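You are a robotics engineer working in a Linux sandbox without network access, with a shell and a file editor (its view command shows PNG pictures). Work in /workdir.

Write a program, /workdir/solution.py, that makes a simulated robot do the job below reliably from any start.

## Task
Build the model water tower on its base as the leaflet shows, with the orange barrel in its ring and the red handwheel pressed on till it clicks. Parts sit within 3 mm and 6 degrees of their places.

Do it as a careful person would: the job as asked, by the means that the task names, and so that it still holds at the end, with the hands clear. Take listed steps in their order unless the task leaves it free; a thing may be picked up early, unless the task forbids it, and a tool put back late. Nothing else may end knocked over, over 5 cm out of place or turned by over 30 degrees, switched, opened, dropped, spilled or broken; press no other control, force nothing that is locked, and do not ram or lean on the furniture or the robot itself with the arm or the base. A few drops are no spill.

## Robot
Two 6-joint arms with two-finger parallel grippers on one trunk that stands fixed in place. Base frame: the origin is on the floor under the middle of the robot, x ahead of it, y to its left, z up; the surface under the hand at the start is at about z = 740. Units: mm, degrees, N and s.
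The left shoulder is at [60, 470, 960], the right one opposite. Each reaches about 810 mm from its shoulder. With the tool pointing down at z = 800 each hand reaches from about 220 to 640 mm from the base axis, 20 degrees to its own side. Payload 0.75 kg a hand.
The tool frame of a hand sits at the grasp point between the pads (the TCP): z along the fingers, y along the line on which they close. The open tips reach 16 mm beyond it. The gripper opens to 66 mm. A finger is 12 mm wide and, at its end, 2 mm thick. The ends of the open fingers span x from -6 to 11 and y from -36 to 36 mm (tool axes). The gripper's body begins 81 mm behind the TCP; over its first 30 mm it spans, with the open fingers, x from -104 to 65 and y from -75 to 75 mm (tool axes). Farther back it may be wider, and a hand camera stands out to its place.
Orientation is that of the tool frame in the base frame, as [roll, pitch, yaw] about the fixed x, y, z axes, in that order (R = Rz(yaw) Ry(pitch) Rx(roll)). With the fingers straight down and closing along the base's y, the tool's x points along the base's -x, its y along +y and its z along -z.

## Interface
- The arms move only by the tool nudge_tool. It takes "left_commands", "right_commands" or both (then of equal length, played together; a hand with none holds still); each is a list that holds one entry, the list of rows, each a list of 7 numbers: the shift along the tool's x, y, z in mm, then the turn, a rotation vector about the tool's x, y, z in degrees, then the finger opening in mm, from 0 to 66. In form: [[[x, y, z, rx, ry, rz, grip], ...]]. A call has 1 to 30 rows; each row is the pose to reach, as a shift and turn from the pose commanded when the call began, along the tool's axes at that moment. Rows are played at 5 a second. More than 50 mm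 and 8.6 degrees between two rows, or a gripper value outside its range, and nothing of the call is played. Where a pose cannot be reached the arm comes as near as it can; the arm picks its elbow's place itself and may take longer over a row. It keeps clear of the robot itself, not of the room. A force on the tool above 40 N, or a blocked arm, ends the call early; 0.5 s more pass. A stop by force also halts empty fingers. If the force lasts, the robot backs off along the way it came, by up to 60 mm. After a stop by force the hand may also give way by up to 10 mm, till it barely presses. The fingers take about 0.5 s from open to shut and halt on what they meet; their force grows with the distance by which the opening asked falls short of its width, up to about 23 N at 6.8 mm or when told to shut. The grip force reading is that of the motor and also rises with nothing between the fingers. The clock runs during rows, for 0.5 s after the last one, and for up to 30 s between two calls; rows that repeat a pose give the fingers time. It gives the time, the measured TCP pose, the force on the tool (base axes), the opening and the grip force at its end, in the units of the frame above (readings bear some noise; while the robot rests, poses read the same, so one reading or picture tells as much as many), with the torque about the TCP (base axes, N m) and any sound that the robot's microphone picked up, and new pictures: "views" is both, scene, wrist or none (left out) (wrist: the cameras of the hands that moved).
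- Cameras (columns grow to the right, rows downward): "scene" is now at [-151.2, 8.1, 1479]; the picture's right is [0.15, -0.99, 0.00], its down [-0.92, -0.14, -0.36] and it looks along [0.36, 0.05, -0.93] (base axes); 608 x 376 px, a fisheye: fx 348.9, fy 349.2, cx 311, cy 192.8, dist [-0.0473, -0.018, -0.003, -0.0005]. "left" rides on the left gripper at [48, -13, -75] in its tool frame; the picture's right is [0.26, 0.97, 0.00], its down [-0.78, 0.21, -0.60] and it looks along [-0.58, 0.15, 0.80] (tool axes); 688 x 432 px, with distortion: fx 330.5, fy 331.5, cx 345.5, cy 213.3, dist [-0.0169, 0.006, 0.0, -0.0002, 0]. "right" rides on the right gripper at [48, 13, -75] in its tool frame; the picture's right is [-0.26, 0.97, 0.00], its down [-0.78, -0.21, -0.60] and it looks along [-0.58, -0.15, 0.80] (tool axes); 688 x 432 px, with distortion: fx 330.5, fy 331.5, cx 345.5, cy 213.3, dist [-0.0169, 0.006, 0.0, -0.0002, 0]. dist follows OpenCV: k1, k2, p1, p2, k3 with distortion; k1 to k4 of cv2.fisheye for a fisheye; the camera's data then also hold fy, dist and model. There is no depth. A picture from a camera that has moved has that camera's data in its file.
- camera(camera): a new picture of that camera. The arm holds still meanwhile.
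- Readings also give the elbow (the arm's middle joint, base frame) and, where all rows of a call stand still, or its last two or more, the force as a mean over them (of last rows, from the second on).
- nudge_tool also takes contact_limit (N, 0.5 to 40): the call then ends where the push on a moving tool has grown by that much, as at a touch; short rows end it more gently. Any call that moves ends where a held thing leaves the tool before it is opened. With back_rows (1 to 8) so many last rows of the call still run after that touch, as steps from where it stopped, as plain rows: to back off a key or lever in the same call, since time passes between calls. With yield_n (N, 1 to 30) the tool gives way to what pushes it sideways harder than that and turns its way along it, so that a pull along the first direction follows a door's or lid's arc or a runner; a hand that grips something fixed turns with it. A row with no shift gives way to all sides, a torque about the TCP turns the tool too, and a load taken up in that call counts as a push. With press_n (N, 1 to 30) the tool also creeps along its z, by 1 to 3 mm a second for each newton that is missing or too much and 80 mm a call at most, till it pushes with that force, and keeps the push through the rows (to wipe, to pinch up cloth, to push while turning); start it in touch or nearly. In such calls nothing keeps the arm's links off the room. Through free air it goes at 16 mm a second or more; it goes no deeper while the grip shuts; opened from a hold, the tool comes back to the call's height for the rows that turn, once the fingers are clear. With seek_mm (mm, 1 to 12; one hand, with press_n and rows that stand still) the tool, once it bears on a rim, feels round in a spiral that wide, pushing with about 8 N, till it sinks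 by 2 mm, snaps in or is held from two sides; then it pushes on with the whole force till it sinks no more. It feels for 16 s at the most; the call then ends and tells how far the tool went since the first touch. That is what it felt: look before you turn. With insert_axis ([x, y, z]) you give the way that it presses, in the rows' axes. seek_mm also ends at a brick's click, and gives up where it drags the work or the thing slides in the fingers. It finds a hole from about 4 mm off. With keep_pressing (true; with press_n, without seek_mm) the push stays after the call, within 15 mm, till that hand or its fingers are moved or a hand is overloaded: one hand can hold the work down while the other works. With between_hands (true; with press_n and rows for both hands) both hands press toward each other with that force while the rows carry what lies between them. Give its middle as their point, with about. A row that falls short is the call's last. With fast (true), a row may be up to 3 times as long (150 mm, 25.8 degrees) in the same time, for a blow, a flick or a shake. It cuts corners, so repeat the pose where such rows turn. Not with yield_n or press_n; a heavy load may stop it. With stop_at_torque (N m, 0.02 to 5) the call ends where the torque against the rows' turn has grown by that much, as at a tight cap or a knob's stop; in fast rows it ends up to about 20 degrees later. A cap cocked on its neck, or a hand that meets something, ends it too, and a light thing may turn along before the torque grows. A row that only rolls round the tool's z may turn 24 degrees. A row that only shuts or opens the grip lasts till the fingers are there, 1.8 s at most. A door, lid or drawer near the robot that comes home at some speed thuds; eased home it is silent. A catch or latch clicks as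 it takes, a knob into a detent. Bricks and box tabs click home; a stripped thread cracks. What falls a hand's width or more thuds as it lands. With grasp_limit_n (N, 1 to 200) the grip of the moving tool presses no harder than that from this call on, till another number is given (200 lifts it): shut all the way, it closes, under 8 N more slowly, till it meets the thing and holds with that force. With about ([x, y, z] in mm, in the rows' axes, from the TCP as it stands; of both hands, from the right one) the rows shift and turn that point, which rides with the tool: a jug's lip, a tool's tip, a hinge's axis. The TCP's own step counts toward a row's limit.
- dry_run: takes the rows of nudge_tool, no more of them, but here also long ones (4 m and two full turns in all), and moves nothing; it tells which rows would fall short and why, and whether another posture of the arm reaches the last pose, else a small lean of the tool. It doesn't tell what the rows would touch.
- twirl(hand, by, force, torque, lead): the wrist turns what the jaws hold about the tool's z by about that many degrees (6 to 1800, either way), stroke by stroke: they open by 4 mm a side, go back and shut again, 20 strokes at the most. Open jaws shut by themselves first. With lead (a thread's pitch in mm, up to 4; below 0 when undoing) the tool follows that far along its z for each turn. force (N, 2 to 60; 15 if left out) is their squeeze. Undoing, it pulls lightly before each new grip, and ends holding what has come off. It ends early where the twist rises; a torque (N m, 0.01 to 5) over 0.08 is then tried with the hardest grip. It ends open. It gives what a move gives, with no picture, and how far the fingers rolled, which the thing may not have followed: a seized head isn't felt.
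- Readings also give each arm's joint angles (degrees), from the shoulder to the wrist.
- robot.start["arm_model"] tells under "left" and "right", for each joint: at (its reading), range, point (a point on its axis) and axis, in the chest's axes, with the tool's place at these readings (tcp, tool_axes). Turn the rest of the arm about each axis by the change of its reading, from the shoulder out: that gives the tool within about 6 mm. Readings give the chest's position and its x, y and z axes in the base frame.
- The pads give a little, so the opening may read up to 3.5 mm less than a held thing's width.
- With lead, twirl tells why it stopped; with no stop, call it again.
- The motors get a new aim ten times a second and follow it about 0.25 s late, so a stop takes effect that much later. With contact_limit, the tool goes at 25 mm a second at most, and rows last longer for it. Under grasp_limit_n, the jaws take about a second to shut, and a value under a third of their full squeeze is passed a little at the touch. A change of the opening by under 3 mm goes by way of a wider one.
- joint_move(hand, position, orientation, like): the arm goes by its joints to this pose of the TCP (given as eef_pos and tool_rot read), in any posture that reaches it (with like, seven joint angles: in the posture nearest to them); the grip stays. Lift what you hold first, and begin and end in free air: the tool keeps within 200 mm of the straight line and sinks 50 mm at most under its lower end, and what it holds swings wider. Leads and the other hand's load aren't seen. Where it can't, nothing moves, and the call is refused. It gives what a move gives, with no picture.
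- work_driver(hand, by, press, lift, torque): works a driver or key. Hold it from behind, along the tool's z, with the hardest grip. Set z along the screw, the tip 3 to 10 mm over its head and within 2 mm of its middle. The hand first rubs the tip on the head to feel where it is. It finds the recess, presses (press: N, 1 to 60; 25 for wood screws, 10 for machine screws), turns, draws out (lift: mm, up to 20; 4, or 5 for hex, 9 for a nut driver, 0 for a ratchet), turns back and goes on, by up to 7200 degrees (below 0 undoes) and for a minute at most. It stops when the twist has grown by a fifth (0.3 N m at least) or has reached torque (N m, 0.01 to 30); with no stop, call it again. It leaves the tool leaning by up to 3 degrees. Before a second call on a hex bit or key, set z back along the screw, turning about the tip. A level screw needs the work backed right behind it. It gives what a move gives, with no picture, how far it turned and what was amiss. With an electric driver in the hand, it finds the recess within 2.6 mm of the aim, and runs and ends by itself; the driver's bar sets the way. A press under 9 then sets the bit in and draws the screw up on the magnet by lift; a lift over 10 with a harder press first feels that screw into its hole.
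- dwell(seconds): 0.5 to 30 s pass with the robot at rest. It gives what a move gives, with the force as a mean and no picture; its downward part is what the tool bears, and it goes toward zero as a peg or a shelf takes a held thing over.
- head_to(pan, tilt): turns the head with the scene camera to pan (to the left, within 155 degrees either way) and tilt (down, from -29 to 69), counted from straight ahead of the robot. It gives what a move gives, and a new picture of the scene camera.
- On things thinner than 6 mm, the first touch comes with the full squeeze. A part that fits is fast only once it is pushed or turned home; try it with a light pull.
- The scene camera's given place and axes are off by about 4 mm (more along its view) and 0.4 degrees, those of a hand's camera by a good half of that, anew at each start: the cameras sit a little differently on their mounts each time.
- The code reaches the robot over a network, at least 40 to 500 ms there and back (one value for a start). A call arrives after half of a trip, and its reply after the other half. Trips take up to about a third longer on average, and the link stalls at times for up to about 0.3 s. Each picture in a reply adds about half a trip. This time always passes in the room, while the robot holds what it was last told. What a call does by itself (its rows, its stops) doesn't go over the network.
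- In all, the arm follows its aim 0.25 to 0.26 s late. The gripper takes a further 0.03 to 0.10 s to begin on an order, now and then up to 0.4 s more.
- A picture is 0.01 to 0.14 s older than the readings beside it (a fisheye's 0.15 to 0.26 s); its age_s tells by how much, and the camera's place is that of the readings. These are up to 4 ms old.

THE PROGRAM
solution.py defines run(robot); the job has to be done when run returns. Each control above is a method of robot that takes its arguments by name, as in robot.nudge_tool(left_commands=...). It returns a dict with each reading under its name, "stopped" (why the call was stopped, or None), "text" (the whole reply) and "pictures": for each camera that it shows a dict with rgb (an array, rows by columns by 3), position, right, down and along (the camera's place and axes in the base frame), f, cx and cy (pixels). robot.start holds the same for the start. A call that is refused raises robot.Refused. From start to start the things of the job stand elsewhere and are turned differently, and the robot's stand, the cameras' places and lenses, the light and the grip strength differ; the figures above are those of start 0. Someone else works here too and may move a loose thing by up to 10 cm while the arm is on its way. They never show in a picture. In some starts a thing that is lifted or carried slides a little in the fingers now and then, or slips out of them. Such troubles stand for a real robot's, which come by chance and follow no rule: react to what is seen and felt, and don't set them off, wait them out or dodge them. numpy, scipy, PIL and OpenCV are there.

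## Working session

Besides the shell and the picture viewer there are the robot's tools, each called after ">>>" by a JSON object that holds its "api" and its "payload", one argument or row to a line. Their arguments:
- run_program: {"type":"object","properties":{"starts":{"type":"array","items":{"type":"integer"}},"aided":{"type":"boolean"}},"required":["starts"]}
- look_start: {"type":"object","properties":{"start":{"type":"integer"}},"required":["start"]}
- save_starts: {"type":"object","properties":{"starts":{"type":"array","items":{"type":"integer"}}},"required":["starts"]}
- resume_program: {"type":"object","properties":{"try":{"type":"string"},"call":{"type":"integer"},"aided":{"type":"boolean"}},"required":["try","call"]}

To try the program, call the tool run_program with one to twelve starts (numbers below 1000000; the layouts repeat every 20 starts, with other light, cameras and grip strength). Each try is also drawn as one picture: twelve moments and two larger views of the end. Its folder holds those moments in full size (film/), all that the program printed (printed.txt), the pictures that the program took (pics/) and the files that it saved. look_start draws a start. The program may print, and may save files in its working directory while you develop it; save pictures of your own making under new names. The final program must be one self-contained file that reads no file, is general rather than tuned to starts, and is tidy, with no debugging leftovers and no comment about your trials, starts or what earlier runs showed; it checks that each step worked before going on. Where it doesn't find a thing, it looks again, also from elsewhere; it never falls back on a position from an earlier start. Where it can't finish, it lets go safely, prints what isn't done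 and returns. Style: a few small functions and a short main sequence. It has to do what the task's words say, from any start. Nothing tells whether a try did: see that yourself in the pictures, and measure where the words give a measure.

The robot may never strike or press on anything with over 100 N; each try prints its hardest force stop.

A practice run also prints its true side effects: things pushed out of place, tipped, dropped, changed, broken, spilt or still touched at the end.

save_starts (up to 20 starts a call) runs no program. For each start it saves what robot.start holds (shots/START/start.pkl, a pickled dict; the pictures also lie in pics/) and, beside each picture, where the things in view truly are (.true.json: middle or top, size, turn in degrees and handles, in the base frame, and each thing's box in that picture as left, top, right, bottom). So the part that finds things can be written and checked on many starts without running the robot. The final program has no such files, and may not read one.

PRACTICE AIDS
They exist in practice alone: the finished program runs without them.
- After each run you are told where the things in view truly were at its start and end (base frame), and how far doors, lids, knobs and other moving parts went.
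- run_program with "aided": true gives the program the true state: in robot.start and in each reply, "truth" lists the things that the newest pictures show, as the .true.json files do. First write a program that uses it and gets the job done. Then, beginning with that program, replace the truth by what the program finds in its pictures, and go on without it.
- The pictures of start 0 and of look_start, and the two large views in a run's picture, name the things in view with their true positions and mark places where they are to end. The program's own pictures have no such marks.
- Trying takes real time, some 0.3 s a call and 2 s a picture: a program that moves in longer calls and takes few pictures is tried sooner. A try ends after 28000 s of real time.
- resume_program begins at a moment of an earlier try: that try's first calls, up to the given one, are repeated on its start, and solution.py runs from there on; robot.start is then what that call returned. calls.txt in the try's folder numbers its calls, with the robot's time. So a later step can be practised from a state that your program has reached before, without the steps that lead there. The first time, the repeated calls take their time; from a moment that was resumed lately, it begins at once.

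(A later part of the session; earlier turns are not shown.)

```bash
cd /workdir/dev; cat act.py
```

```text
from plan import *


# ---------------------------------------------------------------- picking up and putting down

IN_HAND = np.array([1.0, 0.4, 1.0, 1.2, 2.5, 1.2])
PINCH = pose((FINGER_MIDDLE, 0, 10))
NUDGED = np.array([0.7, 0.7, 0.05, 0.03, 0.03, 0.5])


def look(cell, hand, *names):
    view = cell.picture(hand)
    return {name: cell.measure(view, name) for name in names}


def tool_for(cell, name, T):
    """The tool's pose that puts the held thing at T."""
    return T @ inv(cell.belief.value[name])


def loosen_hold(cell, name, factor):
    cell.belief.loosen(name, scatter(factor * IN_HAND, inv(cell.belief.value[name]) @ PINCH))


def pick(cell, hand, name, grip, rise):
    """Looks at a thing on the way to it, grips it and lifts it."""
    def tool(back):
        return cell.where(name) @ grip.tool @ pose((0, 0, -back))

    opening = opening_for(grip.width, TAKING)
    cell.make_room(hand, cell.posture_for(hand, np.array([tool(BACK), tool(0), raised(tool(0), rise)])))
    cell.travel(hand, cell.posture_for(hand, tool(BACK)))
    cell.set_grip(hand, OPEN)
    cell.belief.loosen(name, rough_spread(name, cell.where(name), 6) / 16)
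    for back, strict in ((32, True), (15, False), (0, False)):
        if not cell.measure(cell.picture(hand), name, strict) and strict:
            raise Lost(name)
        if cell.room_for(hand, cell.posture_for(hand, tool(0)), cell.scene([name, *HANDS]), opening) < -2:
            raise Lost(name)
        cell.set_grip(hand, opening)
        cell.slide(hand, tool(back), 8)
    cell.settle(hand, tool(0), (tool(0) @ PINCH)[:3, 3], 1.2, 3)
    held = moved(twist(inv(cell.where(hand)) @ tool(0)) * [1, 0, 1, 0, 1, 0]) @ inv(grip.tool)
    cell.set_grip(hand, 0)
    if not -3.8 < cell.width[hand] - grip.width < 3:
        raise Lost(name)
    cell.gripped[hand] = cell.width[hand]
    cell.put(name, hand, held, np.zeros(6))
    loosen_hold(cell, name, 1)
    lift(cell, hand, name, rise)


def lift(cell, hand, name, rise):
    """Raises a gripped thing. One that stands in a socket is set upright first, lest it jam and take the rack along."""
    T = cell.where(name)
    standing = name in RACK_PLACES and tilt(T) < 20
    watched = standing and look(cell, hand, 'rack')['rack']
    for shake in (0, 2, 3):
        if standing:
            T = pose(T[:3, 3], (0, 0, heading(T)))
            cell.slide(hand, tool_for(cell, name, T), 3, False)
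        cell.slide(hand, tool_for(cell, name, raised(T, rise)), 1 if shake else 5, False, shake)
        cell.belief.loosen('rack', NUDGED * bool(watched))
        if look(cell, hand, name, *['rack'] * bool(watched)).get('rack') is not False:
            return
    raise Trouble(f'the {name} is stuck in the rack')


def let_go(cell, hand):
    """Opens the fingers a little, short of anything that they meet, and draws them back."""
    for name in cell.held(hand):
        cell.put(name, None, cell.where(name), rough_spread(name, cell.where(name), 3))
    cell.relax(hand)
    if cell.grip[hand] == 0:
        cell.set_grip(hand, opening_for(cell.width[hand] + 2, LEAVING))
        if cell.width[hand] < cell.grip[hand] - 2:
            cell.set_grip(hand, cell.width[hand] - 1)
    cell.slide(hand, cell.where(hand) @ pose((0, 0, -BACK)), 8, False)


def see_held(cell, hand, name, marks=()):
    """Measures the held thing, which may have slid in the fingers, and the marks that it is to meet."""
    views = [cell.picture(eye) for eye in [OTHER[hand]] * bool(marks) + [hand]]
    if marks and not any([cell.measure(view, mark) for view in views for mark in marks]):
        raise Lost('base')
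    for factor in (0.7, 3):
        loosen_hold(cell, name, factor)
        seen = [cell.measure(view, name) for view in views]
        if True in seen and (False not in seen or factor > 1):
            return
    raise Trouble(f'the {name} is not seen in the hand')


def sink(cell, hand, name, target, bottom):
    """Lowers the held thing to that height over its target; where it sticks, pushes harder and wiggles it."""
    def height():
        return cell.where(name)[2, 3] - target[2, 3]

    sticks, lowest = 0, height()
    while height() > bottom and sticks < 4:
        goal = max(bottom - 2, lowest - (7 if sticks else 16)) - 3 * sticks
        cell.slide(hand, tool_for(cell, name, raised(target, goal)), 0.7 if sticks else 3, False, sticks and 2.5 + 0.5 * sticks)
        sticks = sticks + 1 if height() > lowest - 4 or height() > goal + 4 + 3 * sticks else 0
        lowest = min(lowest, height())
    return height() <= bottom


def tipped(seat, target, outward):
    """A pose near the target that leans away from the tower, shifted so far outward."""
    away = turn(2, np.degrees(np.arctan2(seat.place[1, 3], seat.place[0, 3])))
    return target @ away @ pose((outward, 0, 0), (0, 9, 0)) @ inv(away)


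def pass_gate(cell, hand, name, seat, gate, bottom):
    """Lines the part up over one gate, watched by both hands, and lowers it through."""
    level, *marks = gate
    for _ in range(4):
        for height, within in ((level + 6, 1.2), (level + 3.5, 0.7)):
            see_held(cell, hand, name, marks)
            target = seat.where(cell, marks[0])
            entry = tipped(seat, target, -2) if seat.tipped else target
            cell.settle(hand, tool_for(cell, name, raised(entry, height)), raised(target, level)[:3, 3], within)
        for outward in (-2, 2.5) if seat.tipped else ():
            cell.slide(hand, tool_for(cell, name, raised(tipped(seat, target, outward), level - 3)), 1, False)
        if sink(cell, hand, name, target, max(bottom, level - 6)) and sink(cell, hand, name, target, bottom):
            return
        cell.relax(hand)
        cell.slide(hand, tool_for(cell, name, raised(target, level + 8)), 4, False)
        cell.belief.loosen('base', NUDGED)
    raise Trouble(f'the {name} does not go in')


def watch(cell, hand, name, seat, level):
    """Brings the other hand to where it will see the part meet a gate."""
    watcher, target, thing = OTHER[hand], seat.where(cell), THINGS[name]
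    tools = tool_for(cell, name, np.array([raised(target, height) for height in (level + 5, 0, seat.rise)]))
    arms = [arm_scene(hand, q, cell.width[hand]) for q in cell.posture_for(hand, np.r_[tools, tools[1:2] @ pose((0, 0, -BACK))])]
    things, part = cell.scene(HANDS), [(thing.hulls, raised(target, height)) for height in (0, seat.rise)]
    foot = apply(raised(target, level + 5), thinned(thing.shape.points[thing.shape.points[:, 2] < 12], 12))
    ahead = unit((foot.mean(0) - (tools[0] @ MOUNT[hand])[:3, 3]) * [1, 1, 0])
    unlike = [side * 0.87 * ahead - (0, 0, 0.5) for side in (1, -1)]
    _, q = viewpoint(cell, watcher, foot, things + part + sum(arms, []), 150, 30, unlike, things + arms[0])
    cell.travel(watcher, park_posture(watcher) if q is None or cell.route(watcher, q) is None else q)
    cell.set_grip(watcher, OPEN)


def carry(cell, hand, name, seat):
    postures = cell.posture_for(hand, tool_for(cell, name, np.array([raised(seat.where(cell), z) for z in (seat.rise, 0)])))
    cell.make_room(hand, postures)
    cell.travel(hand, postures[0])


def put_down(cell, hand, name, seat):
    carry(cell, hand, name, seat)
    with suppress(Trouble):
        see_held(cell, hand, name)
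    cell.settle(hand, tool_for(cell, name, raised(seat.place, 24)), seat.place[:3, 3], 1.0)
    if not sink(cell, hand, name, seat.place, 3):
        raise Trouble(f'the {name} does not come down')
    cell.slide(hand, tool_for(cell, name, raised(seat.place, -2)), 2, False)
    let_go(cell, hand)


def insert(cell, hand, name, seat):
    carry(cell, hand, name, seat)
    cell.belief.loosen('base', NUDGED)
    cell.clicked &= name != 'wheel'
    for gate, bottom in zip(seat.gates, [level + 9 for level, *_ in seat.gates[1:]] + [2 + seat.catch]):
        watch(cell, hand, name, seat, gate[0])
        pass_gate(cell, hand, name, seat, gate, bottom)
    cell.slide(hand, tool_for(cell, name, raised(seat.where(cell), -3)), 2, False)
    cell.put(name, seat.holder, seat.on(seat.holder), np.ones(6))
    let_go(cell, hand)
    cell.belief.loosen('base', 2 * NUDGED)
    look(cell, OTHER[hand], 'base')


def transfer(cell, name, seat, daring):
    """Makes one move of a thing toward its seat; if that fails in the hand, the thing is put back."""
    move = plan_move(cell, name, seat, daring)
    cell.belief.turn_frame(name, move.symmetry)
    origin = Seat(None, cell.where(name), rise=move.rise)
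    try:
        pick(cell, move.hand, name, move.grip, move.rise)
        (insert if move.seat.gates else put_down)(cell, move.hand, name, move.seat)
    except Trouble:
        with suppress(Trouble):
            if cell.held(move.hand):
                put_down(cell, move.hand, name, origin)
        if cell.grip[move.hand] == 0:
            let_go(cell, move.hand)
        raise


# ---------------------------------------------------------------- the job

def is_seated(cell, name):
    """Whether a part is seen at its seat from two sides; if so, it counts as part of the tower from here on."""
    seat, thing, seen = SEATS[name], THINGS[name], []
    if norm(middle_of(thing.shape, seat.where(cell)) - middle_of(thing.shape, cell.where(name))) > 8:
        return False
    cell.put(name, seat.holder, cell.belief.between(seat.holder, name), [2, 2, 3, 1.5, 1.5, 0.1 if thing.round else 2.5])
    for view in views_of(cell, name, 2, elevation=40):
        cell.belief.loosen('base', NUDGED)
        seen += [cell.measure(view, other) for other in dict.fromkeys(['base', seat.holder, name])][-1:]
    if not any(seen):
        raise Lost(name)
    error = thing.offset(seat.where(cell), cell.where(name))
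    if max(norm(error[:2]), abs(error[2]), norm(error[3:]) / 2) > 2.6 + seat.catch:
        return False
    cell.put(name, seat.holder, seat.on(seat.holder) @ moved(error * [0.7, 0.7, 0.3, 0.5, 0.5, 0.7]), [0.4, 0.4, 0.3, 0.7, 0.7, 0.7])
    return True


def install(cell, name):
    """Moves a part until it is seen at its seat. After a failure, it and what it rests on are sought anew."""
    failures = 0
    if is_missing(cell, name):
        locate(cell, name)
    for _ in range(10):
        try:
            if is_seated(cell, name):
                return
            transfer(cell, name, SEATS[name], failures / 2)
        except Trouble as trouble:
            print(f'{trouble}; trying again')
            failures += 1
            for other in dict.fromkeys([getattr(trouble, 'name', cell.root(name)), cell.root(name), name]):
                (find if other == 'rack' else locate)(cell, other)
            position_base(cell)
    raise Trouble(f'the {name} could not be fitted')


def press_wheel(cell):
    """Pushes the handwheel down with shut fingertips, harder and harder, until it has clicked."""
    for depth in (6, 12, 20, 30):
        if cell.clicked:
            return
        move = plan_move(cell, 'wheel', SEATS['wheel'], 0)
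        hand, tool = move.hand, cell.where('wheel') @ move.symmetry @ move.grip.tool
        cell.make_room(hand, cell.posture_for(hand, np.array([raised(tool, 40), tool])))
        cell.travel(hand, cell.posture_for(hand, raised(tool, 40)))
        look(cell, hand, 'base', 'wheel')
        cell.set_grip(hand, 0)
        tips = (tool @ pose((FINGER_MIDDLE, 0, 16)))[:3, 3]
        tool = shifted(tool, apply(cell.where('wheel'), [(0, 0, 10)])[0] - tips)
        cell.settle(hand, raised(tool, 8), tips, 1)
        cell.slide(hand, raised(tool, -depth), 1.5, False)
        cell.slide(hand, raised(tool, 40), 8, False)
        cell.set_grip(hand, OPEN)
    if not cell.clicked:
        raise Trouble('the wheel does not click')


def survey(cell):
    """Finds everything, and learns the errors of both arms from looks at the base."""
    for hand in HANDS:
        cell.measure_mount(cell.view(hand, cell.robot.start['pictures'][hand]), hand)
        cell.restart(hand)
    for name in THINGS:
        forget(cell, name)
    for name, place in RACK_PLACES.items():
        cell.put(name, 'rack', place, [1, 1, 0.1, 2, 2, 2])
    view = overview(cell)
    for name in ('leaflet', 'rack', 'base'):
        for sighting in sightings(cell, view, name)[:1]:
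            adopt(cell, view, name, sighting)
    locate(cell, 'base')
    for hand in HANDS:
        for view in views_of(cell, 'base', 3, [hand]):
            cell.measure(view, 'base')
    for name in ('rack', 'platform', 'frame', 'green', 'roof', 'cream', 'barrel', 'wheel'):
        find(cell, name)
    locate(cell, 'base')
    map_bare_table(cell, overview(cell))


def drag_base(cell, goal, daring):
    """Slides the base over the table. It is too heavy to be carried, so the hand only takes some of its weight."""
    move = plan_move(cell, 'base', Seat(None, goal, rise=THINGS['base'].lift), daring)
    hand, lag = move.hand, np.zeros(3)
    try:
        pick(cell, hand, 'base', move.grip, move.rise)
        for _ in range(4):
            cell.slide(hand, tool_for(cell, 'base', shifted(raised(goal, move.rise), lag)), 4, False)
            see_held(cell, hand, 'base')
            miss = twist(goal @ inv(cell.where('base')))[5], (goal - cell.where('base'))[:3, 3] * [1, 1, 0]
            if abs(miss[0]) < 3 and norm(miss[1]) < 5:
                break
            lag = np.clip(lag + 0.8 * miss[1], -15, 15)
        cell.slide(hand, raised(cell.where(hand), goal[2, 3] - cell.where('base')[2, 3] - 2), 4, False)
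    finally:
        if cell.grip[hand] == 0:
            let_go(cell, hand)


def position_base(cell):
    """Moves the base, while it is bare and if need be, to where every seat can be reached."""
    for failures in range(4):
        goal = best_base_pose(cell) if cell.family('base') == ['base'] else None
        if goal is None:
            return
        with suppress(Trouble):
            drag_base(cell, goal, failures / 2)
        locate(cell, 'base')


def run(robot):
    cell, left_to_do = Cell(robot), list(SEATS)
    try:
        survey(cell)
        position_base(cell)
        for name in SEATS:
            install(cell, name)
            if name == 'wheel':
                press_wheel(cell)
            left_to_do.remove(name)
        print('The water tower is built.')
    except Trouble as trouble:
        print(f'Not done: {", ".join(left_to_do)}, because {trouble}.')
    for hand in HANDS:
        with suppress(Trouble):
            if cell.grip[hand] == 0:
                let_go(cell, hand)
            cell.park(hand)
```

```bash
cd /workdir/dev; cat cell.py
```

```text
from kit import *
from vis import *


# ---------------------------------------------------------------- keeping clear

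TABLE = 740
ROOM = [brick('dark', (-300, 195), (-700, 700), (700, 840)).hull, brick('dark', (0, 900), (-900, -640), (700, 1300)).hull]
FOREARM_HULL = brick('dark', (-30, 30), (-30, 30), (-260, 30)).hull
FAR = 30
GRID = 4
BENCH_X, BENCH_Y = range(255, 800, GRID), range(-640, 560, GRID)
BENCH = np.array(list(product(BENCH_X, BENCH_Y, [TABLE])), float)


class Trouble(Exception):
    """A step didn't go as it should."""


class Lost(Trouble):
    def __init__(self, name):
        super().__init__(f'the {name} is not where it should be')
        self.name = name


def clearance(scene, centres, radii, floor=TABLE):
    """The least gap between each set of balls and the table or the hulls of a scene, up to FAR."""
    gaps = np.minimum(centres[..., 2] - floor - radii, FAR)
    radii = np.broadcast_to(radii, gaps.shape)
    for hulls, T in scene:
        corners = apply(T, np.vstack([hull.corners for hull in hulls]))
        near = np.maximum(corners.min(0) - centres, centres - corners.max(0)).max(-1) - radii < FAR
        if near.any():
            local = apply(inv(T), centres[near])
            gaps[near] = np.minimum(gaps[near], np.min([hull.gap(local) for hull in hulls], 0) - radii[near])
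    return gaps.min(-1)


def arm_scene(hand, q, opening):
    frames = joint_frames(hand, q)
    return [(BODY_HULLS + finger_hulls(round(opening)), frames[-1]), ([FOREARM_HULL], frames[3])]


def stepped(hand, corners, length, angle):
    """Postures along straight lines between the corners, no farther apart than that; the first is left out."""
    path = []
    for start, end in zip(corners, corners[1:]):
        T = forward(hand, np.linspace(start, end, 5))
        steps = twist(inv(T[:-1]) @ T[1:])
        count = 4 * max(norm(steps[:, :3], axis=1).max() / length, norm(steps[:, 3:], axis=1).max() / angle)
        path += list(np.linspace(start, end, int(count) + 2)[1:])


def park_posture(hand):
    return inverse(hand, shifted(pointing(0, 5)[0], np.add(SHOULDER[hand], (240, 0, 120)) * [1, 0.85, 1]))


# ---------------------------------------------------------------- the robot and its room

class Cell:
    def __init__(self, robot):
        self.robot, self.belief = robot, Belief()
        self.known, self.command, self.width = [], {}, {}
        self.grip = dict.fromkeys(HANDS, OPEN)
        self.aim, self.side, self.trim, self.whites, self.gripped = {}, {}, {}, {}, {}
        self.clicked, self.bare, self.dice = False, None, np.random.default_rng(0)
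        self.take(robot.start)

    def call(self, control, **arguments):
        try:
            reply = getattr(self.robot, control)(**arguments)
        except self.robot.Refused as refusal:
            raise Trouble(f'{control} was refused: {refusal}')
        self.take(reply)
        return reply

    def take(self, reply):
        for sound in re.findall('click|snap|pop', ' '.join(re.findall('heard.*', reply.get('text', '')))):
            self.clicked = sound != 'pop'
        for hand in HANDS if 'left_eef_pos' in reply else ():
            T = pose(reply[hand + '_eef_pos'], Rotation.from_euler('xyz', reply[hand + '_tool_rot'], True).as_rotvec(True))
            self.belief.read(hand, inverse(hand, T))
            self.width[hand] = reply[hand + '_gripper_width']

    def put(self, name, parent, T, spread):
        self.belief.set(name, parent, T, spread)
        self.known += [name] * (name not in self.known)

    def where(self, name):
        return self.belief.where(name)

    def held(self, hand):
        return [name for name in self.known if self.belief.parent[name] == hand]

    def root(self, name):
        """The loose thing that carries the named one, or that one itself."""
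        return self.root(self.belief.parent[name]) if self.belief.parent[name] in THINGS else name

    def family(self, name):
        """A thing and all that it carries."""
        return [name] + [member for other in self.known if self.belief.parent[other] == name for member in self.family(other)]

    def scene(self, without=()):
        """The hulls of the things and of the arms, each group with its pose."""
        things = [(THINGS[name].hulls, self.where(name)) for name in self.known
                  if name not in without and self.belief.parent[name] not in without]
        return things + [part for hand in HANDS if hand not in without
                         for part in arm_scene(hand, self.belief.posture(hand), self.width[hand])]

    def room_for(self, hand, q, scene, opening=None, loaded=True):
        """The clearance of an arm, and of what it holds, in each of the postures."""
        balls = [hand_balls(round(opening or self.width[hand]))]
        for name in self.held(hand) if loaded else ():
            points = apply(self.belief.value[name], thinned(THINGS[name].shape.points, 80))
            balls.append(np.c_[points, np.ones(len(points))])
        return clearance(scene + [(ROOM, np.eye(4))], *arm_balls(hand, q, np.vstack(balls)))

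    # moving

    def restart(self, hand):
        """Gives the arm a known command that holds it where it is."""
        q = self.aim[hand] = self.belief.joints[hand]
        self.command[hand], self.side[hand], self.trim[hand] = q - friction_band(hand, q)[0], np.zeros(6), np.zeros(6)
        T = forward(hand, self.command[hand])
        self.call('joint_move', hand=hand, position=T[:3, 3].tolist(),
                  orientation=Rotation.from_matrix(T[:3, :3]).as_euler('xyz', True).tolist())

    def play(self, hand, commands):
        """Sends joint commands as rows of nudge_tool."""
        commands = stepped(hand, [self.command[hand], *commands], 46, 8)
        for first in range(0, len(commands), 30):
            batch = commands[first:first + 30]
            rows = twist(inv(forward(hand, self.command[hand])) @ forward(hand, batch))
            rows = np.c_[rows, np.full(len(rows), self.grip[hand])]
            stopped = self.call('nudge_tool', **{hand + '_commands': [rows.tolist()]})['stopped']
            self.command[hand] = batch[-1]
            for arm in HANDS if stopped else ():
                self.restart(arm)
            for name in self.held(hand):
                if 'left the tool' in str(stopped) or self.width[hand] < self.gripped[hand] - 2.2:
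                    self.put(name, None, self.where(name), np.ones(6))
                    raise Trouble(f'the {name} slipped out')
            if stopped:
                raise Trouble(f'the {hand} arm was stopped: {stopped}')

    def follow(self, hand, path, free=True, shake=0):
        """Leads the arm through true postures; each joint's command runs ahead by its friction.

        What a move in free air falls short by is made up for in the next one. With shake the tool also circles."""
        wanted = path - self.belief.value[hand + ' joints']
        middle, half = friction_band(hand, wanted)
        sides = []
        for step in np.diff(np.vstack([self.belief.joints[hand] if free else self.aim[hand], wanted]), axis=0):
            self.side[hand] = np.where(abs(step) > 0.03, np.sign(step), self.side[hand])
            sides.append(self.side[hand])
        trims = self.trim[hand] * 0.93 ** np.arange(len(path))[:, None]
        commands = wanted - middle + sides * half + trims
        circle = shake * turn(2, 72 * np.arange(len(path)))[:, :3, 0]
        self.aim[hand] = wanted[-1]
        self.play(hand, [*inverse(hand, shifted(forward(hand, commands), circle)), commands[-1]] if shake else commands)
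        if free:
            bias = trims[-1] + wanted[-1] - self.belief.joints[hand]
            self.trim[hand], self.aim[hand] = np.clip(0.6 * bias, -0.7, 0.7), self.belief.joints[hand]
            if abs(bias[:3]).max() > 2:
                self.restart(hand)

    def relax(self, hand):
        """Takes the load off the arm's joints."""
        q = self.aim[hand] = self.belief.joints[hand]
        self.side[hand] = np.zeros(6)
        self.play(hand, [q - friction_band(hand, q)[0] + self.trim[hand] / 2])

    def posture_for(self, hand, T):
        q = inverse(hand, T @ inv(self.belief.value[hand]))
        if np.isnan(q).any() or (q < LOWEST - 5).any() or (q > HIGHEST + 4).any():
            raise Trouble(f'the {hand} arm cannot reach far enough')
        return q

    def slide(self, hand, T, step=12, free=True, shake=0):
        """Moves the tool along a straight line; unless it is free, from where it was last sent."""
        start = self.where(hand)
        if not free:
            start = forward(hand, self.aim[hand] + self.belief.value[hand + ' joints']) @ self.belief.value[hand]
        way = twist(inv(start) @ T)
        count = int(max(norm(way[:3]) / step, norm(way[3:]) / 4)) + 1
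        poses = np.array([start @ moved(way * (i + 1) / count) for i in range(count)])
        self.follow(hand, self.posture_for(hand, poses), free, shake)

    def settle(self, hand, T, point, within, tries=4):
        """Corrects the tool's pose until a point that rides with it (base frame, at the goal) is in place."""
        for _ in range(tries):
            error = self.where(hand) @ inv(T)
            miss = apply(error, [point])[0] - point
            if norm(miss * [1, 1, 0.3]) < within and norm(twist(error)[3:]) < within:
                return
            self.slide(hand, T, 6)

    def is_clear(self, hand, corners, scene):
        path = np.vstack([corners[0], stepped(hand, corners, 12, 4)])
        gaps = self.room_for(hand, path, scene)
        covered = np.r_[0, np.cumsum(norm(np.diff(forward(hand, path)[:, :3, 3], axis=0), axis=1))]
        wanted = np.minimum(gaps[0] + 0.15 * covered, gaps[-1] + 0.15 * (covered[-1] - covered))
        return (gaps > np.minimum(wanted, 20) - 2).all()

    def ways_out(self, hand, q, scene):
        """Postures in the open, above or behind a given one, that can be reached from it in a straight line."""
        T = forward(hand, q)
        ways = np.vstack([(0, 0, 1), -T[:3, 2], -pointing(np.arange(0, 360, 45), 45)[:, :3, 2]])
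        vias = np.vstack([inverse(hand, shifted([T] * len(ways), size * ways)) for size in (45, 110, 190)])
        vias = np.vstack([vias, q - [(0, 8, 0, 0, 0, 0), (0, 16, -4, 0, 0, 0), (0, 28, -10, 0, 0, 0)]])
        vias = vias[np.isfinite(strain(vias))]
        return [[via] for via in vias if self.room_for(hand, via, scene) > 18 and self.is_clear(hand, [q, via], scene)]

    def route(self, hand, goal):
        """Corners of a clear way to a posture, if there is one: straight, or by way of postures in the open."""
        scene, start = self.scene([hand]), self.belief.posture(hand)
        if self.is_clear(hand, [start, goal], scene):
            return [start, goal]
        routes = [[start, *out, *middle, *back, goal] for out, middle, back in
                  product([[], *self.ways_out(hand, start, scene)], ([], [park_posture(hand)]), [[], *self.ways_out(hand, goal, scene)])]
        blocked = set()
        for corners in sorted(routes, key=lambda r: norm(np.diff(r, axis=0) * [3, 3, 2, 1, 1, 0.5], axis=1).sum()):
            for leg in zip(map(tuple, corners), map(tuple, corners[1:])):
                if leg in blocked or not self.is_clear(hand, np.array(leg), scene):
                    blocked.add(leg)
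                    break
            else:
                return corners

    def travel(self, hand, goal):
        corners, path = self.route(hand, goal), []
        if corners is None and not self.held(OTHER[hand]) and self.route(OTHER[hand], park_posture(OTHER[hand])):
            self.park(OTHER[hand])
            corners = self.route(hand, goal)
        if corners is None:
            raise Trouble(f'there is no clear way for the {hand} arm')
        for start, end in zip(corners, corners[1:]):
            line = np.vstack([start, stepped(hand, [start, end], 40, 7.5)])
            path += [0.6 * line[0] + 0.4 * line[1], *line[1:-1], 0.3 * line[-2] + 0.7 * line[-1], line[-1]]
        self.follow(hand, np.array(path))

    def park(self, hand):
        if abs(self.belief.posture(hand) - park_posture(hand)).max() > 8:
            self.travel(hand, park_posture(hand))

    def make_room(self, hand, postures):
        """Parks the other arm if it is in the way of these postures."""
        other = OTHER[hand]
        if self.room_for(hand, postures, arm_scene(other, self.belief.posture(other), self.width[other])).min() < FAR - 5:
            self.park(other)

    def set_grip(self, hand, opening):
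        if opening != self.grip[hand]:
            self.grip[hand] = opening
            self.play(hand, [self.command[hand]] * 3)

    # seeing

    def picture(self, camera):
        return self.view(camera, self.call('camera', camera=camera)['pictures'][camera])

    def view(self, camera, picture):
        view = View(picture, camera + ' eye')
        if camera not in HANDS:
            axes = Rotation.from_matrix(np.transpose([picture[key] for key in ('right', 'down', 'along')]))
            self.belief.set(view.eye, None, pose(picture['position'], axes.as_rotvec(True)), [4, 4, 6, 0.4, 0.4, 0.4])
        view.white = self.whites.get(camera, view.white)
        view.balance(apply(inv(self.where(view.eye)), BENCH[::9]))
        self.whites[camera] = view.white
        return view

    def screens(self, eye, without):
        back = inv(self.where(eye))
        own = self.belief.parent[eye]
        scene = [(THINGS[name].hulls, self.where(name)) for name in self.known if name not in without]
        for hand in HANDS:
            scene += ([(finger_hulls(round(self.width[hand])), self.where(hand))] if hand == own else
                      arm_scene(hand, self.belief.posture(hand), self.width[hand]))
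        return [(hulls, back @ T, 0.7) for hulls, T in scene]

    def measure(self, view, name, strict=False):
        """Fits a thing near where it is believed to be. None: not in view; False: not there."""
        prior, spread = self.belief.between(view.eye, name), self.belief.doubt(view.eye, name)[0]
        shape, screens = THINGS[name].shape, self.screens(view.eye, [name])
        T, information, match, count = fit(view, shape, prior, spread, screens)
        if count < 30:
            return None
        if match < 0.36 or strict and (match < 0.42 or view.painted(shape, visible_patches(view, shape, T, screens), T) < 0.2):
            return False
        self.belief.update(view.eye, name, T, information)
        return True

    def measure_mount(self, view, hand):
        """Learns from the open fingers how the camera sits on the hand."""
        prior, spread = self.belief.between(view.eye, hand), self.belief.doubt(view.eye, hand)[0]
        T, information, match, _ = fit(view, finger_shape(), prior, spread, starts=[pose((0, 0, z)) for z in (-3, 0, 3)])
        if match > 0.45:
            self.belief.update(view.eye, hand, T, information / 4)


# ---------------------------------------------------------------- viewpoints

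GAZE = unit(np.array([0, -0.2, 1]))
VIEW_TURNS = every(pointing(np.arange(0, 360, 20), [0, 12, 24, 36, 48, 60, 72]), turn(2, [0, 40, -40, 90, -90]))


def in_sight(eye, points, scene):
    """Which points a hand's camera at that pose has between its open fingers, with nothing before them."""
    x, y, z = apply(inv(eye), points).T
    seen = (abs(y) < 0.6 * z) & ((abs(x) < 0.3 * z) | (y < -0.3 * z) & (abs(x) < 0.9 * z))
    for hulls, T in scene:
        back = inv(T)
        for hull in hulls:
            seen &= ~hull.hides((back @ eye)[:3, 3], apply(back, points), -0.5)
    return seen


def viewpoint(cell, hand, points, scene, distance=170, elevation=45, unlike=(), hiding=()):
    """The cost and the best posture from which a hand's camera sees the points broadside, along none of the unlike lines."""
    eyes = VIEW_TURNS @ MOUNT[hand]
    sights = np.tile(eyes[:, :3, :3] @ GAZE, (3, 1))
    reach = np.repeat([distance, 1.3 * distance, 1.8 * distance], len(eyes))
    tools = shifted(np.tile(VIEW_TURNS, (3, 1, 1)), points.mean(0) - reach[:, None] * sights - np.tile(eyes[:, :3, 3], (3, 1)))
    q = inverse(hand, tools)
    cost = (strain(q) + 2.5 * (reach / distance - 1) + ((np.degrees(np.arcsin(-sights[:, 2])) - elevation) / 25) ** 2
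            + np.nan_to_num(abs(q - cell.belief.posture(hand)).max(1)) / 200)
    thin = inv(np.cov(points.T) + 4 * np.eye(3))
    cost += 2 * (1 - np.sqrt(np.einsum('ni,ij,nj->n', sights, thin, sights) / np.linalg.eigvalsh(thin)[-1]))
    for sight in unlike:
        cost += 3 * np.exp(-(norm(sights - sight, axis=1) / 0.5) ** 2)
    order = np.argsort(cost)[:min(np.isfinite(cost).sum(), 400)]
    order = order[cell.room_for(hand, q[order], scene, OPEN) > 22] if len(order) else order
    best = np.inf, None
    for i in order[:60]:
        if cost[i] < best[0]:
            seen = in_sight(tools[i] @ MOUNT[hand], points, hiding).mean()
            best = min(best, (cost[i] + 8 * (1 - seen) if seen > 0.3 else np.inf, q[i]), key=lambda b: b[0])
    return best
```

```bash
cd /workdir/dev; cat find.py kit.py
```

```text
from cell import *


# ---------------------------------------------------------------- finding loose things

TILE = 30
DEV = {}  # DEV
NOWHERE = pose((0, 0, -1000))
Sighting = namedtuple('Sighting', 'score guess spread seen information')


def forget(cell, name):
    cell.put(name, None, NOWHERE, np.ones(6))


def is_missing(cell, name):
    return cell.where(name)[2, 3] < 0


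def whole_shape(cell, name):
    """The shape of a thing with all that it carries."""
    if len(cell.family(name)) == 1:
        return THINGS[name].shape
    return Shape([copy(solid).move(cell.belief.between(name, member))
                  for member in cell.family(name) for solid in THINGS[member].shape.solids], 3)


def middle_of(shape, T):
    return apply(T, shape.patches).mean(-2)


def rough_spread(name, T, shift):
    """The covariance of a pose that is known only roughly; the thing rests on the table or on something flat."""
    thing = THINGS[name]
    level = inv(T) @ pose(middle_of(thing.shape, T))
    spread = scatter([shift, shift, thing.lean + 1, thing.lean, thing.lean, min(10, 500 / thing.shape.radius)], level)
    keep = np.diag([1, 1, 1, 1, 1, 0.01 if thing.round else 1])
    return keep @ spread @ keep + 0.01 * np.eye(6)


def tile_places(view, eye, places):
    """Those of the places that lie about a tile apart in a picture."""
    pixels = view.project(apply(inv(eye), places))
    places, tiles = places[view.inside(pixels)], pixels[view.inside(pixels)] / (2 * TILE - 4)
    order = np.argsort(norm(tiles % 1 - 0.5, axis=1))
    return places[order][np.unique(tiles[order].astype(int), axis=0, return_index=True)[1]]


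def resting_poses(thing, rests):
    """The poses in which a thing can lie with its middle over the origin."""
    poses = np.vstack([every(spins(24)[:24 // thing.turns if tilt(rest) % 180 < 1 else 24], rest) for rest in rests])
    return shifted(poses, middle_of(thing.shape, poses) * [-1, -1, 0])


def matches(view, eye, shape, T):
    """The best shifts along the table of a shape at T, within a tile of the picture: (score, pose)."""
    seen = inv(eye) @ T
    patches = np.flatnonzero((shape.facing @ seen[:3, :3].T * unit(apply(seen, shape.patches))).sum(1) < -0.25)
    paint = view.paint_score(shape, thinned(patches, 60), seen, (TILE, TILE))
    index = facing_edges(shape, seen) if paint.max() > 0.25 else []
    if len(index) < 12:
        return []
    score = paint * view.edge_score(*outline(view, shape, thinned(index, 120), seen)[:2], (TILE, TILE))
    middle, *moves = view.project(apply(inv(eye), middle_of(shape, T) + np.eye(3, k=-1)))
    back = np.linalg.pinv(np.array(moves) - middle)
    rows, columns = np.nonzero(score == cv2.dilate(score, np.ones((5, 5))))
    return [(score[y, x], shifted(T, [*(2 * np.array([x, y]) - TILE) @ back, 0]))
            for y, x in sorted(zip(rows, columns), key=lambda at: -score[at])[:2]]


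def likely_poses(cell, view, name, shape, places, count):
    """The poses, clear of other things, in which a thing would look most like some part of a picture."""
    thing, eye = THINGS[name], cell.where(view.eye)
    heights = (0,) if thing.lean < 1 else (2, 15) if view.eye != 'scene eye' else (9,)
    trials = [match for place, height, T in product(tile_places(view, eye, places), heights, resting_poses(thing, thing.rests))
              for match in matches(view, eye, shape, shifted(raised(T, height), place))]
    screens, poses = [(hulls, T, -1) for hulls, T, _ in cell.screens(view.eye, cell.family(name))], []
    for _, T in sorted(trials, key=lambda match: -match[0])[:300]:
        middle = middle_of(shape, T)
        crowd = sum(norm(middle_of(shape, other) - middle) < max(shape.radius, 45) for other in poses)
        if len(poses) < count and crowd < 4 and len(around(middle, 40)) and unscreened(apply(inv(eye), [middle]), screens)[0]:
            poses.append(T)
    return poses


def leaning(shape, T):
    """Poses near T in which a thing leans this way or that, as on the edge of a board."""
    middle = pose(middle_of(shape, T))
    poses = middle @ spins(6) @ turn(1, 10) @ inv(spins(6)) @ inv(middle) @ T
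    return [T, *(raised(P, max(0, TABLE - apply(P, shape.corners)[:, 2].min())) for P in poses)]


def sightings(cell, view, name, places=BENCH, count=14, hints=()):
    """Where a picture seems to show a loose thing, the best first."""
    shape, eye = whole_shape(cell, name), cell.where(view.eye)
    screens, others = cell.screens(view.eye, cell.family(name)), cell.scene(cell.family(name))

    def judge(guess):
        spread, J = rough_spread(name, guess, 4 + 0.06 * shape.radius), cell.belief.jacobian(view.eye, guess)
        T, information, edges, used = fit(view, shape, inv(eye) @ guess, spread + J @ cell.belief.cov @ J.T, screens)
        paint = view.paint_score(shape, visible_patches(view, shape, T, screens), T).item()
        apart = np.mean(clearance(others, apply(eye @ T, shape.patches)[:, None], 0) > -5)
        DEV[edges * paint * apart * min(1, used / 40)] = edges, paint, apart, used  # DEV
        return Sighting(edges * paint * apart * min(1, used / 40), guess, spread, T, information)

    found = sorted(map(judge, [*hints, *likely_poses(cell, view, name, shape, places, count)]), key=lambda s: -s.score)
    if found and found[0].score > 0.06 and THINGS[name].lean > 1 and view.eye != 'scene eye':
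        found[0] = max([found[0], *map(judge, leaning(shape, eye @ found[0].seen))], key=lambda s: s.score)
        if THINGS[name].turns == 1:
            found[0] = max(map(judge, eye @ found[0].seen @ spins(4)), key=lambda s: s.score)
    return found


def adopt(cell, view, name, sighting):
    cell.put(name, None, sighting.guess, sighting.spread)
    cell.belief.update(view.eye, name, sighting.seen, sighting.information)


def around(point, radius):
    return BENCH[norm((BENCH - point)[:, :2], axis=1) < radius]


def overview(cell):
    for hand in HANDS:
        with suppress(Trouble):
            cell.park(hand)
    return cell.view('scene', cell.call('head_to', pan=0, tilt=48)['pictures']['scene'])


def close_up(cell, points, without=(), hands=HANDS, **options):
    """A picture of the points by the hand that gets the best view of them, if any does."""
    scene, hiding = cell.scene(HANDS), cell.scene([*without, *HANDS])
    choices = [(*viewpoint(cell, hand, points, scene, hiding=hiding, **options), hand) for hand in hands]
    _, q, hand = min(choices, key=lambda choice: choice[0])
    if q is not None:
        with suppress(Trouble):
            cell.make_room(hand, q[None])
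            cell.travel(hand, q)
            cell.set_grip(hand, OPEN)
            return cell.picture(hand)


def views_of(cell, name, count, hands=HANDS, elevation=55):
    """Close-ups of a thing from different sides."""
    shape, sights = THINGS[name].shape, []
    for _ in range(count):
        view = close_up(cell, apply(cell.where(name), thinned(shape.points, 16)), cell.family(name), hands,
                        distance=150 + 0.7 * shape.radius, elevation=elevation, unlike=sights)
        if view:
            sights.append(cell.where(view.eye)[:3, :3] @ GAZE)
            yield view


def confirm(cell, name, guess):
    """Whether a thing is seen near a guessed pose, and in the same pose from another side."""
    thing, spotted, doubts = THINGS[name], False, 0
    cell.put(name, None, guess, rough_spread(name, guess, 8))
    for view in views_of(cell, name, 4):
        best = sightings(cell, view, name, around(middle_of(thing.shape, guess), 50), 4, [cell.where(name)])[0]
        if spotted and (best.score < thing.score or norm(thing.offset(cell.where(name), cell.where(view.eye) @ best.seen)) < 30) \
                and cell.measure(view, name, True):
            return True
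        if best.score >= thing.score:
            adopt(cell, view, name, best)
            spotted = True
            continue
        doubts += 1 if spotted or best.score > 0.6 * thing.score else 2
        if doubts > 1 + spotted:
            break
    return False


def candidates(cell, view, name, places, least):
    """The poses at different spots in which a picture seems to show a thing."""
    shape, poses = THINGS[name].shape, []
    for sighting in sightings(cell, view, name, places):
        T = cell.where(view.eye) @ sighting.seen
        if sighting.score > least and all(norm(middle_of(shape, T) - middle_of(shape, other)) > 15 + 0.3 * shape.radius
                                          for other in poses):
            poses.append(T)
    return poses


def guesses_for(cell, name):
    """Poses in which a thing may be: as it was, as the head's camera sees it, as the hands see it all over the table."""
    last, unseen = cell.where(name), BENCH[::37]
    if not is_missing(cell, name):
        yield last
    forget(cell, name)
    yield from candidates(cell, overview(cell), name, BENCH, 0.1)[:4]
    while len(unseen) > 60:
        forget(cell, name)
        nearest = unseen[norm(unseen - last[:3, 3], axis=1).argmin()]
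        place = unseen[norm(unseen - nearest, axis=1) < 170].mean(0)
        view = close_up(cell, thinned(around(place, 60), 12), distance=340, elevation=70)
        unseen = unseen[(norm(unseen - place, axis=1) > 70) & (norm(unseen - nearest, axis=1) > 40)]
        if view:
            unseen = unseen[~in_sight(cell.where(view.eye), unseen, []) | (norm(unseen - place, axis=1) > 230)]
            yield from candidates(cell, view, name, around(place, 260), THINGS[name].score + 0.02)[:2]


def find(cell, name):
    """Looks for a thing until it is found, or until the whole table has been searched."""
    if any(confirm(cell, name, guess) for guess in guesses_for(cell, name)):
        return True
    forget(cell, name)
    return False


def locate(cell, name):
    if not (find(cell, name) or find(cell, name)):
        raise Trouble(f'the {name} is nowhere to be seen')
from belief import *


# ---------------------------------------------------------------- the kit

UPRIGHT = (np.eye(4),)
LEANS = np.arange(-110, 111, 10)
FINGER_MIDDLE = 3.2
Grip = namedtuple('Grip', 'tool width cost')


class Thing:
    """A thing's shape, the turns that leave it unchanged, the ways it can rest on a table and be gripped.

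    A close-up of it has at least the given score."""

    def __init__(self, solids, turns=1, grips=(), rests=UPRIGHT, bulk=None, spacing=2.0, flip=(), lean=7, lift=30, score=0.17):
        self.shape, self.lean, self.lift, self.score = Shape(solids, spacing), lean, lift, score
        self.hulls = [solid.hull for solid in bulk or solids]
        self.turns, self.round = turns, turns > 4
        self.symmetries = every(spins(turns), [np.eye(4), *flip])
        self.rests = [raised(T, -apply(T, self.shape.corners)[:, 2].min()) for T in rests]
        self.grips = [grip for group in grips for grip in group]

    def offset(self, goal, T):
        """The least step from the goal to a pose like T."""
        steps = twist(inv(goal) @ T @ self.symmetries)
        return steps[norm(steps, axis=1).argmin()] * [1, 1, 1, 1, 1, not self.round]


def grips(point, beyond, width, yaws=(0,), lean=110, cost=0):
    """Tool poses at which the fingertips reach so far beyond a point of a thing."""
    return [Grip(pose(point) @ pointing(yaw, angle)[0] @ pose((-FINGER_MIDDLE, 0, reach - 16)), width, cost)
            for yaw in yaws for angle, reach in np.broadcast(LEANS, beyond) if abs(angle) <= lean and reach > -5]


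def shallow(depth):
    """For each lean, the reach at which a fingertip's corner passes the axis of a lying thing by that depth."""
    return (depth - 5 * abs(np.cos(np.radians(LEANS)))) / (abs(np.sin(np.radians(LEANS))) + 1e-6)


def cup(foot, top, outside, hole, chamfer=1.5):
    return [(outside, foot), (outside, top), *[(hole + chamfer, top)] * (chamfer > 0), (hole, top - chamfer), (hole, foot)]


def rod(paint, radius, start, end, weight=1.0):
    way = np.subtract(end, start)
    spin = unit(np.cross([0, 0, 1], way)) * np.degrees(np.arccos(unit(way)[2]))
    return lathed(paint, [(radius, 0), (radius, norm(way))], start, spin, sides=8, weight=weight)


CORNERS = [(x, y, 0) for x in (-36, 36) for y in (-36, 36)]
SLOT, RING, VALVE = (0, -58.5, 0), (-74, -35, 0), (73.8, -30, 0)
LYING = (turn(1, 90),)
UPSIDE_DOWN = (turn(1, 180),)


def make_base():
    rim = np.array([np.add(centre, 30 * turn(2, 90 * i + a)[:2, 0]) for i, centre in
                    enumerate([(70, 35.5), (-70, 35.5), (-70, -51.5), (70, -51.5)]) for a in (0, 30, 60, 90)])
    return Thing([Solid('ground', np.array([np.c_[rim, np.full(len(rim), z)] for z in (0, 15)]), weight=0),
                  *(squared('stone', cup(15.2, 31.3, 10.37, 5.22), at) for at in CORNERS),
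                  lathed('stone', cup(15.2, 29.3, 10.55, 5.22)),
                  squared('stone', cup(15.2, 25.2, 6.07, 2.46), SLOT, longer=(9, 0)),
                  lathed('stone', cup(15.2, 20.7, 14.7, 11.5, 0), RING),
                  squared('green', [(10.9, 15.2), (10.9, 30.5)], VALVE),
                  lathed('steel', [(2.86, 30.5), (2.86, 39.3)], VALVE, sides=12),
                  rod('blue', 2.8, (10, 0, 18.7), (62, 0, 18.7))],
                 grips=[grips((0, 0, 25), 5, 21, np.arange(0, 360, 15), 50)], lean=0.4, lift=24)


RACK_PLACES = {**{f'leg {i + 1}': pose((75, 53.2 * (i - 1.5), 8)) for i in range(4)},
               'pipe': pose((-0.2, 59.8, 8)), 'ladder': pose((-0.2, -40.5, 8), (0, 0, -90))}


def make_rack():
    at = [T[:3, 3] * [1, 1, 0] for T in RACK_PLACES.values()]
    return Thing([*(squared('wood', cup(8, 26.3, 10.64, 6.88, 0), xy) for xy in at[:4]),
                  lathed('wood', cup(8, 26.3, 12, 6.3, 0), at[4]),
                  squared('wood', cup(8, 26.3, 7.76, 4.06, 0), at[5], longer=(0, 9.1)),
                  brick('wood', (-110, 110), (-110, 110), (0, 8), weight=0.3)], lean=0.4)


def make_leg():
    return Thing([squared('rust', [(3.5, 0), (5, 1.5), (5, 50.7)]), squared('rust', [(7.8, 50.7), (7.8, 53)]),
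                  squared('rust', [(5, 53), (5, 103.9)]), lathed('rust', [(2.95, 103.9), (2.95, 111.5), (1.1, 114.5)], sides=12)],
                 4, [grips((0, 0, 93), 10, 10), grips((0, 0, 93), 3.5, 10, cost=3)], UPRIGHT + (turn(1, 88),), lift=40)


def make_pipe():
    return Thing([lathed('blue', [(3.45, 0), (4.95, 1.5), (4.95, 136), (3.45, 137.5)], sides=16)],
                 12, [grips((0, 0, 130), 7, 10), grips((0, 0, 129), shallow(3.8), 10, cost=3)], UPRIGHT + LYING,
                 flip=[pose((0, 0, 137.5), (0, 180, 0))], lift=40)


def make_ladder():
    rails = [squared('yellow', [(0.5, 0), (1.45, 1), (1.45, 134.7), (0.5, 135.7)], (x, 0, 0), longer=(0, 0.63))
             for x in (-9.53, 9.53)]
    rungs = [rod('yellow', 1.05, (-8.1, 0, z), (8.1, 0, z), 0.5) for z in np.linspace(6, 129.7, 18)]
    holds = [*(grips((0, y, 131), 5, 22, [90]) for y in (-2, 2)),
             grips((0, 0, 126), shallow(1.6), 22, [90], cost=4), grips((0, 0, 129), 5, 4, cost=8)]
    return Thing(rails + rungs, 2, holds, UPRIGHT + (turn(0, 90),),
                 [brick('yellow', (-11, 11), (-2, 2), (0, 135.7))], flip=[pose((0, 0, 135.7), (0, 180, 0))], lift=40)


def make_frame():
    sleeves = [squared('steel', cup(0, 17.8, 8.22, 5.48, 1.2), at) for at in CORNERS]
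    girder = [[brick('steel', (-27.8, 27.8), (34, 38), z, spin=(0, 0, 90 * side)) for side in range(4)]
              for z in ((0, 2.4), (15.4, 17.8), (0, 17.8))]
    return Thing(sleeves + girder[0] + girder[1], 4, [grips((0, 36, 11), 7, 4, [0, 180], 50)],
                 bulk=sleeves + girder[2], flip=[pose((0, 0, 17.8), (0, 180, 0))])


def make_platform():
    body = [brick('deck', (-51.9, 51.9), (-51.9, 51.9), (0, 5)),
            lathed('steel', [(24.75, 5), (24.75, 13.5), (23.25, 15), (7, 15), (5.45, 13.4), (5.45, 5)], sides=32),
            squared('steel', cup(0, 5, 6.6, 3.7, 0), (0, -58.3, 0), longer=(8.7, 0), weight=2.5)]
    holes = [lathed('dark', [(3.6, 5), (3.6, 5.01)], at, sides=12) for at in CORNERS]
    posts = [(-15, -50.3), (-50.3, -50.3), (-50.3, 50.3), (50.3, 50.3), (50.3, -50.3), (15, -50.3)]
    rails = [rod('steel', 0.8, (*a, 21), (*b, 21), 0.4) for a, b in zip(posts, posts[1:])]
    fences = [brick('steel', (a[0], b[0] + 0.5), (a[1], b[1] + 0.5), (5, 22)) for a, b in zip(posts, posts[1:])]
    return Thing(body + holes + rails, 1, [grips((0, 0, 12), 5, 49.5, np.arange(0, 360, 15), 50)], bulk=body + fences)


def make_section(paint):
    body = [lathed(paint, [(27.95, 0), (27.95, 36)], sides=32),
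            lathed('steel', [(24.7, 36), (24.7, 41.5), (23.2, 43)], sides=32)]
    bands = [lathed('rust', [(27.8, z), (27.8, z + 2.9)], sides=32, weight=0.5) for z in (3.2, 27.4)]
    return Thing(body + bands, 24, [grips((0, 0, 24), 8, 56, lean=80)], UPRIGHT + LYING, body)


def make_roof():
    return Thing([lathed('brick', [(30, 0), (30, 9.8), (7, 24.3)], sides=32),
                  lathed('brick', [(7, 24.3), (7, 37.5), (2.9, 40.6)], sides=16)], 24, [grips((0, 0, 32), 5, 14, lean=60)])


def make_wheel():
    return Thing([lathed('red', [(14, 4.1), (14, 12), (10.86, 12), (10.86, 8.8), (6.5, 8.8), (6.5, 9.8), (3.2, 9.8), (3.2, 0)])],
                 24, [grips((0, 0, 9), 5, 28, lean=70)], turn(1, [0, 22, 45, 180]), spacing=1.5, score=0.33)


def make_barrel():
    holds = [grips((0, 0, 21), 6, 21.5), grips((0, 0, 21), 1.8, 21.5, cost=4)]
    return Thing([lathed('orange', [(10.7, 0), (10.7, 31.8)])], 24, holds, UPRIGHT + LYING,
                 spacing=1.5, flip=[pose((0, 0, 31.8), (0, 180, 0))], score=0.33)


def make_leaflet():
    return Thing([tapered('paper', (0, -210, 210, -96, 96), (265, -210, 210, 36, 42))], spacing=8, lean=0.4)


LEGS = [f'leg {i}' for i in (1, 2, 3, 4)]
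THINGS = {'base': make_base(), 'rack': make_rack(), 'leaflet': make_leaflet(), **dict.fromkeys(LEGS, make_leg()),
          'frame': make_frame(), 'platform': make_platform(), 'ladder': make_ladder(), 'pipe': make_pipe(),
          'green': make_section('green'), 'cream': make_section('cream'), 'roof': make_roof(),
          'wheel': make_wheel(), 'barrel': make_barrel()}
```

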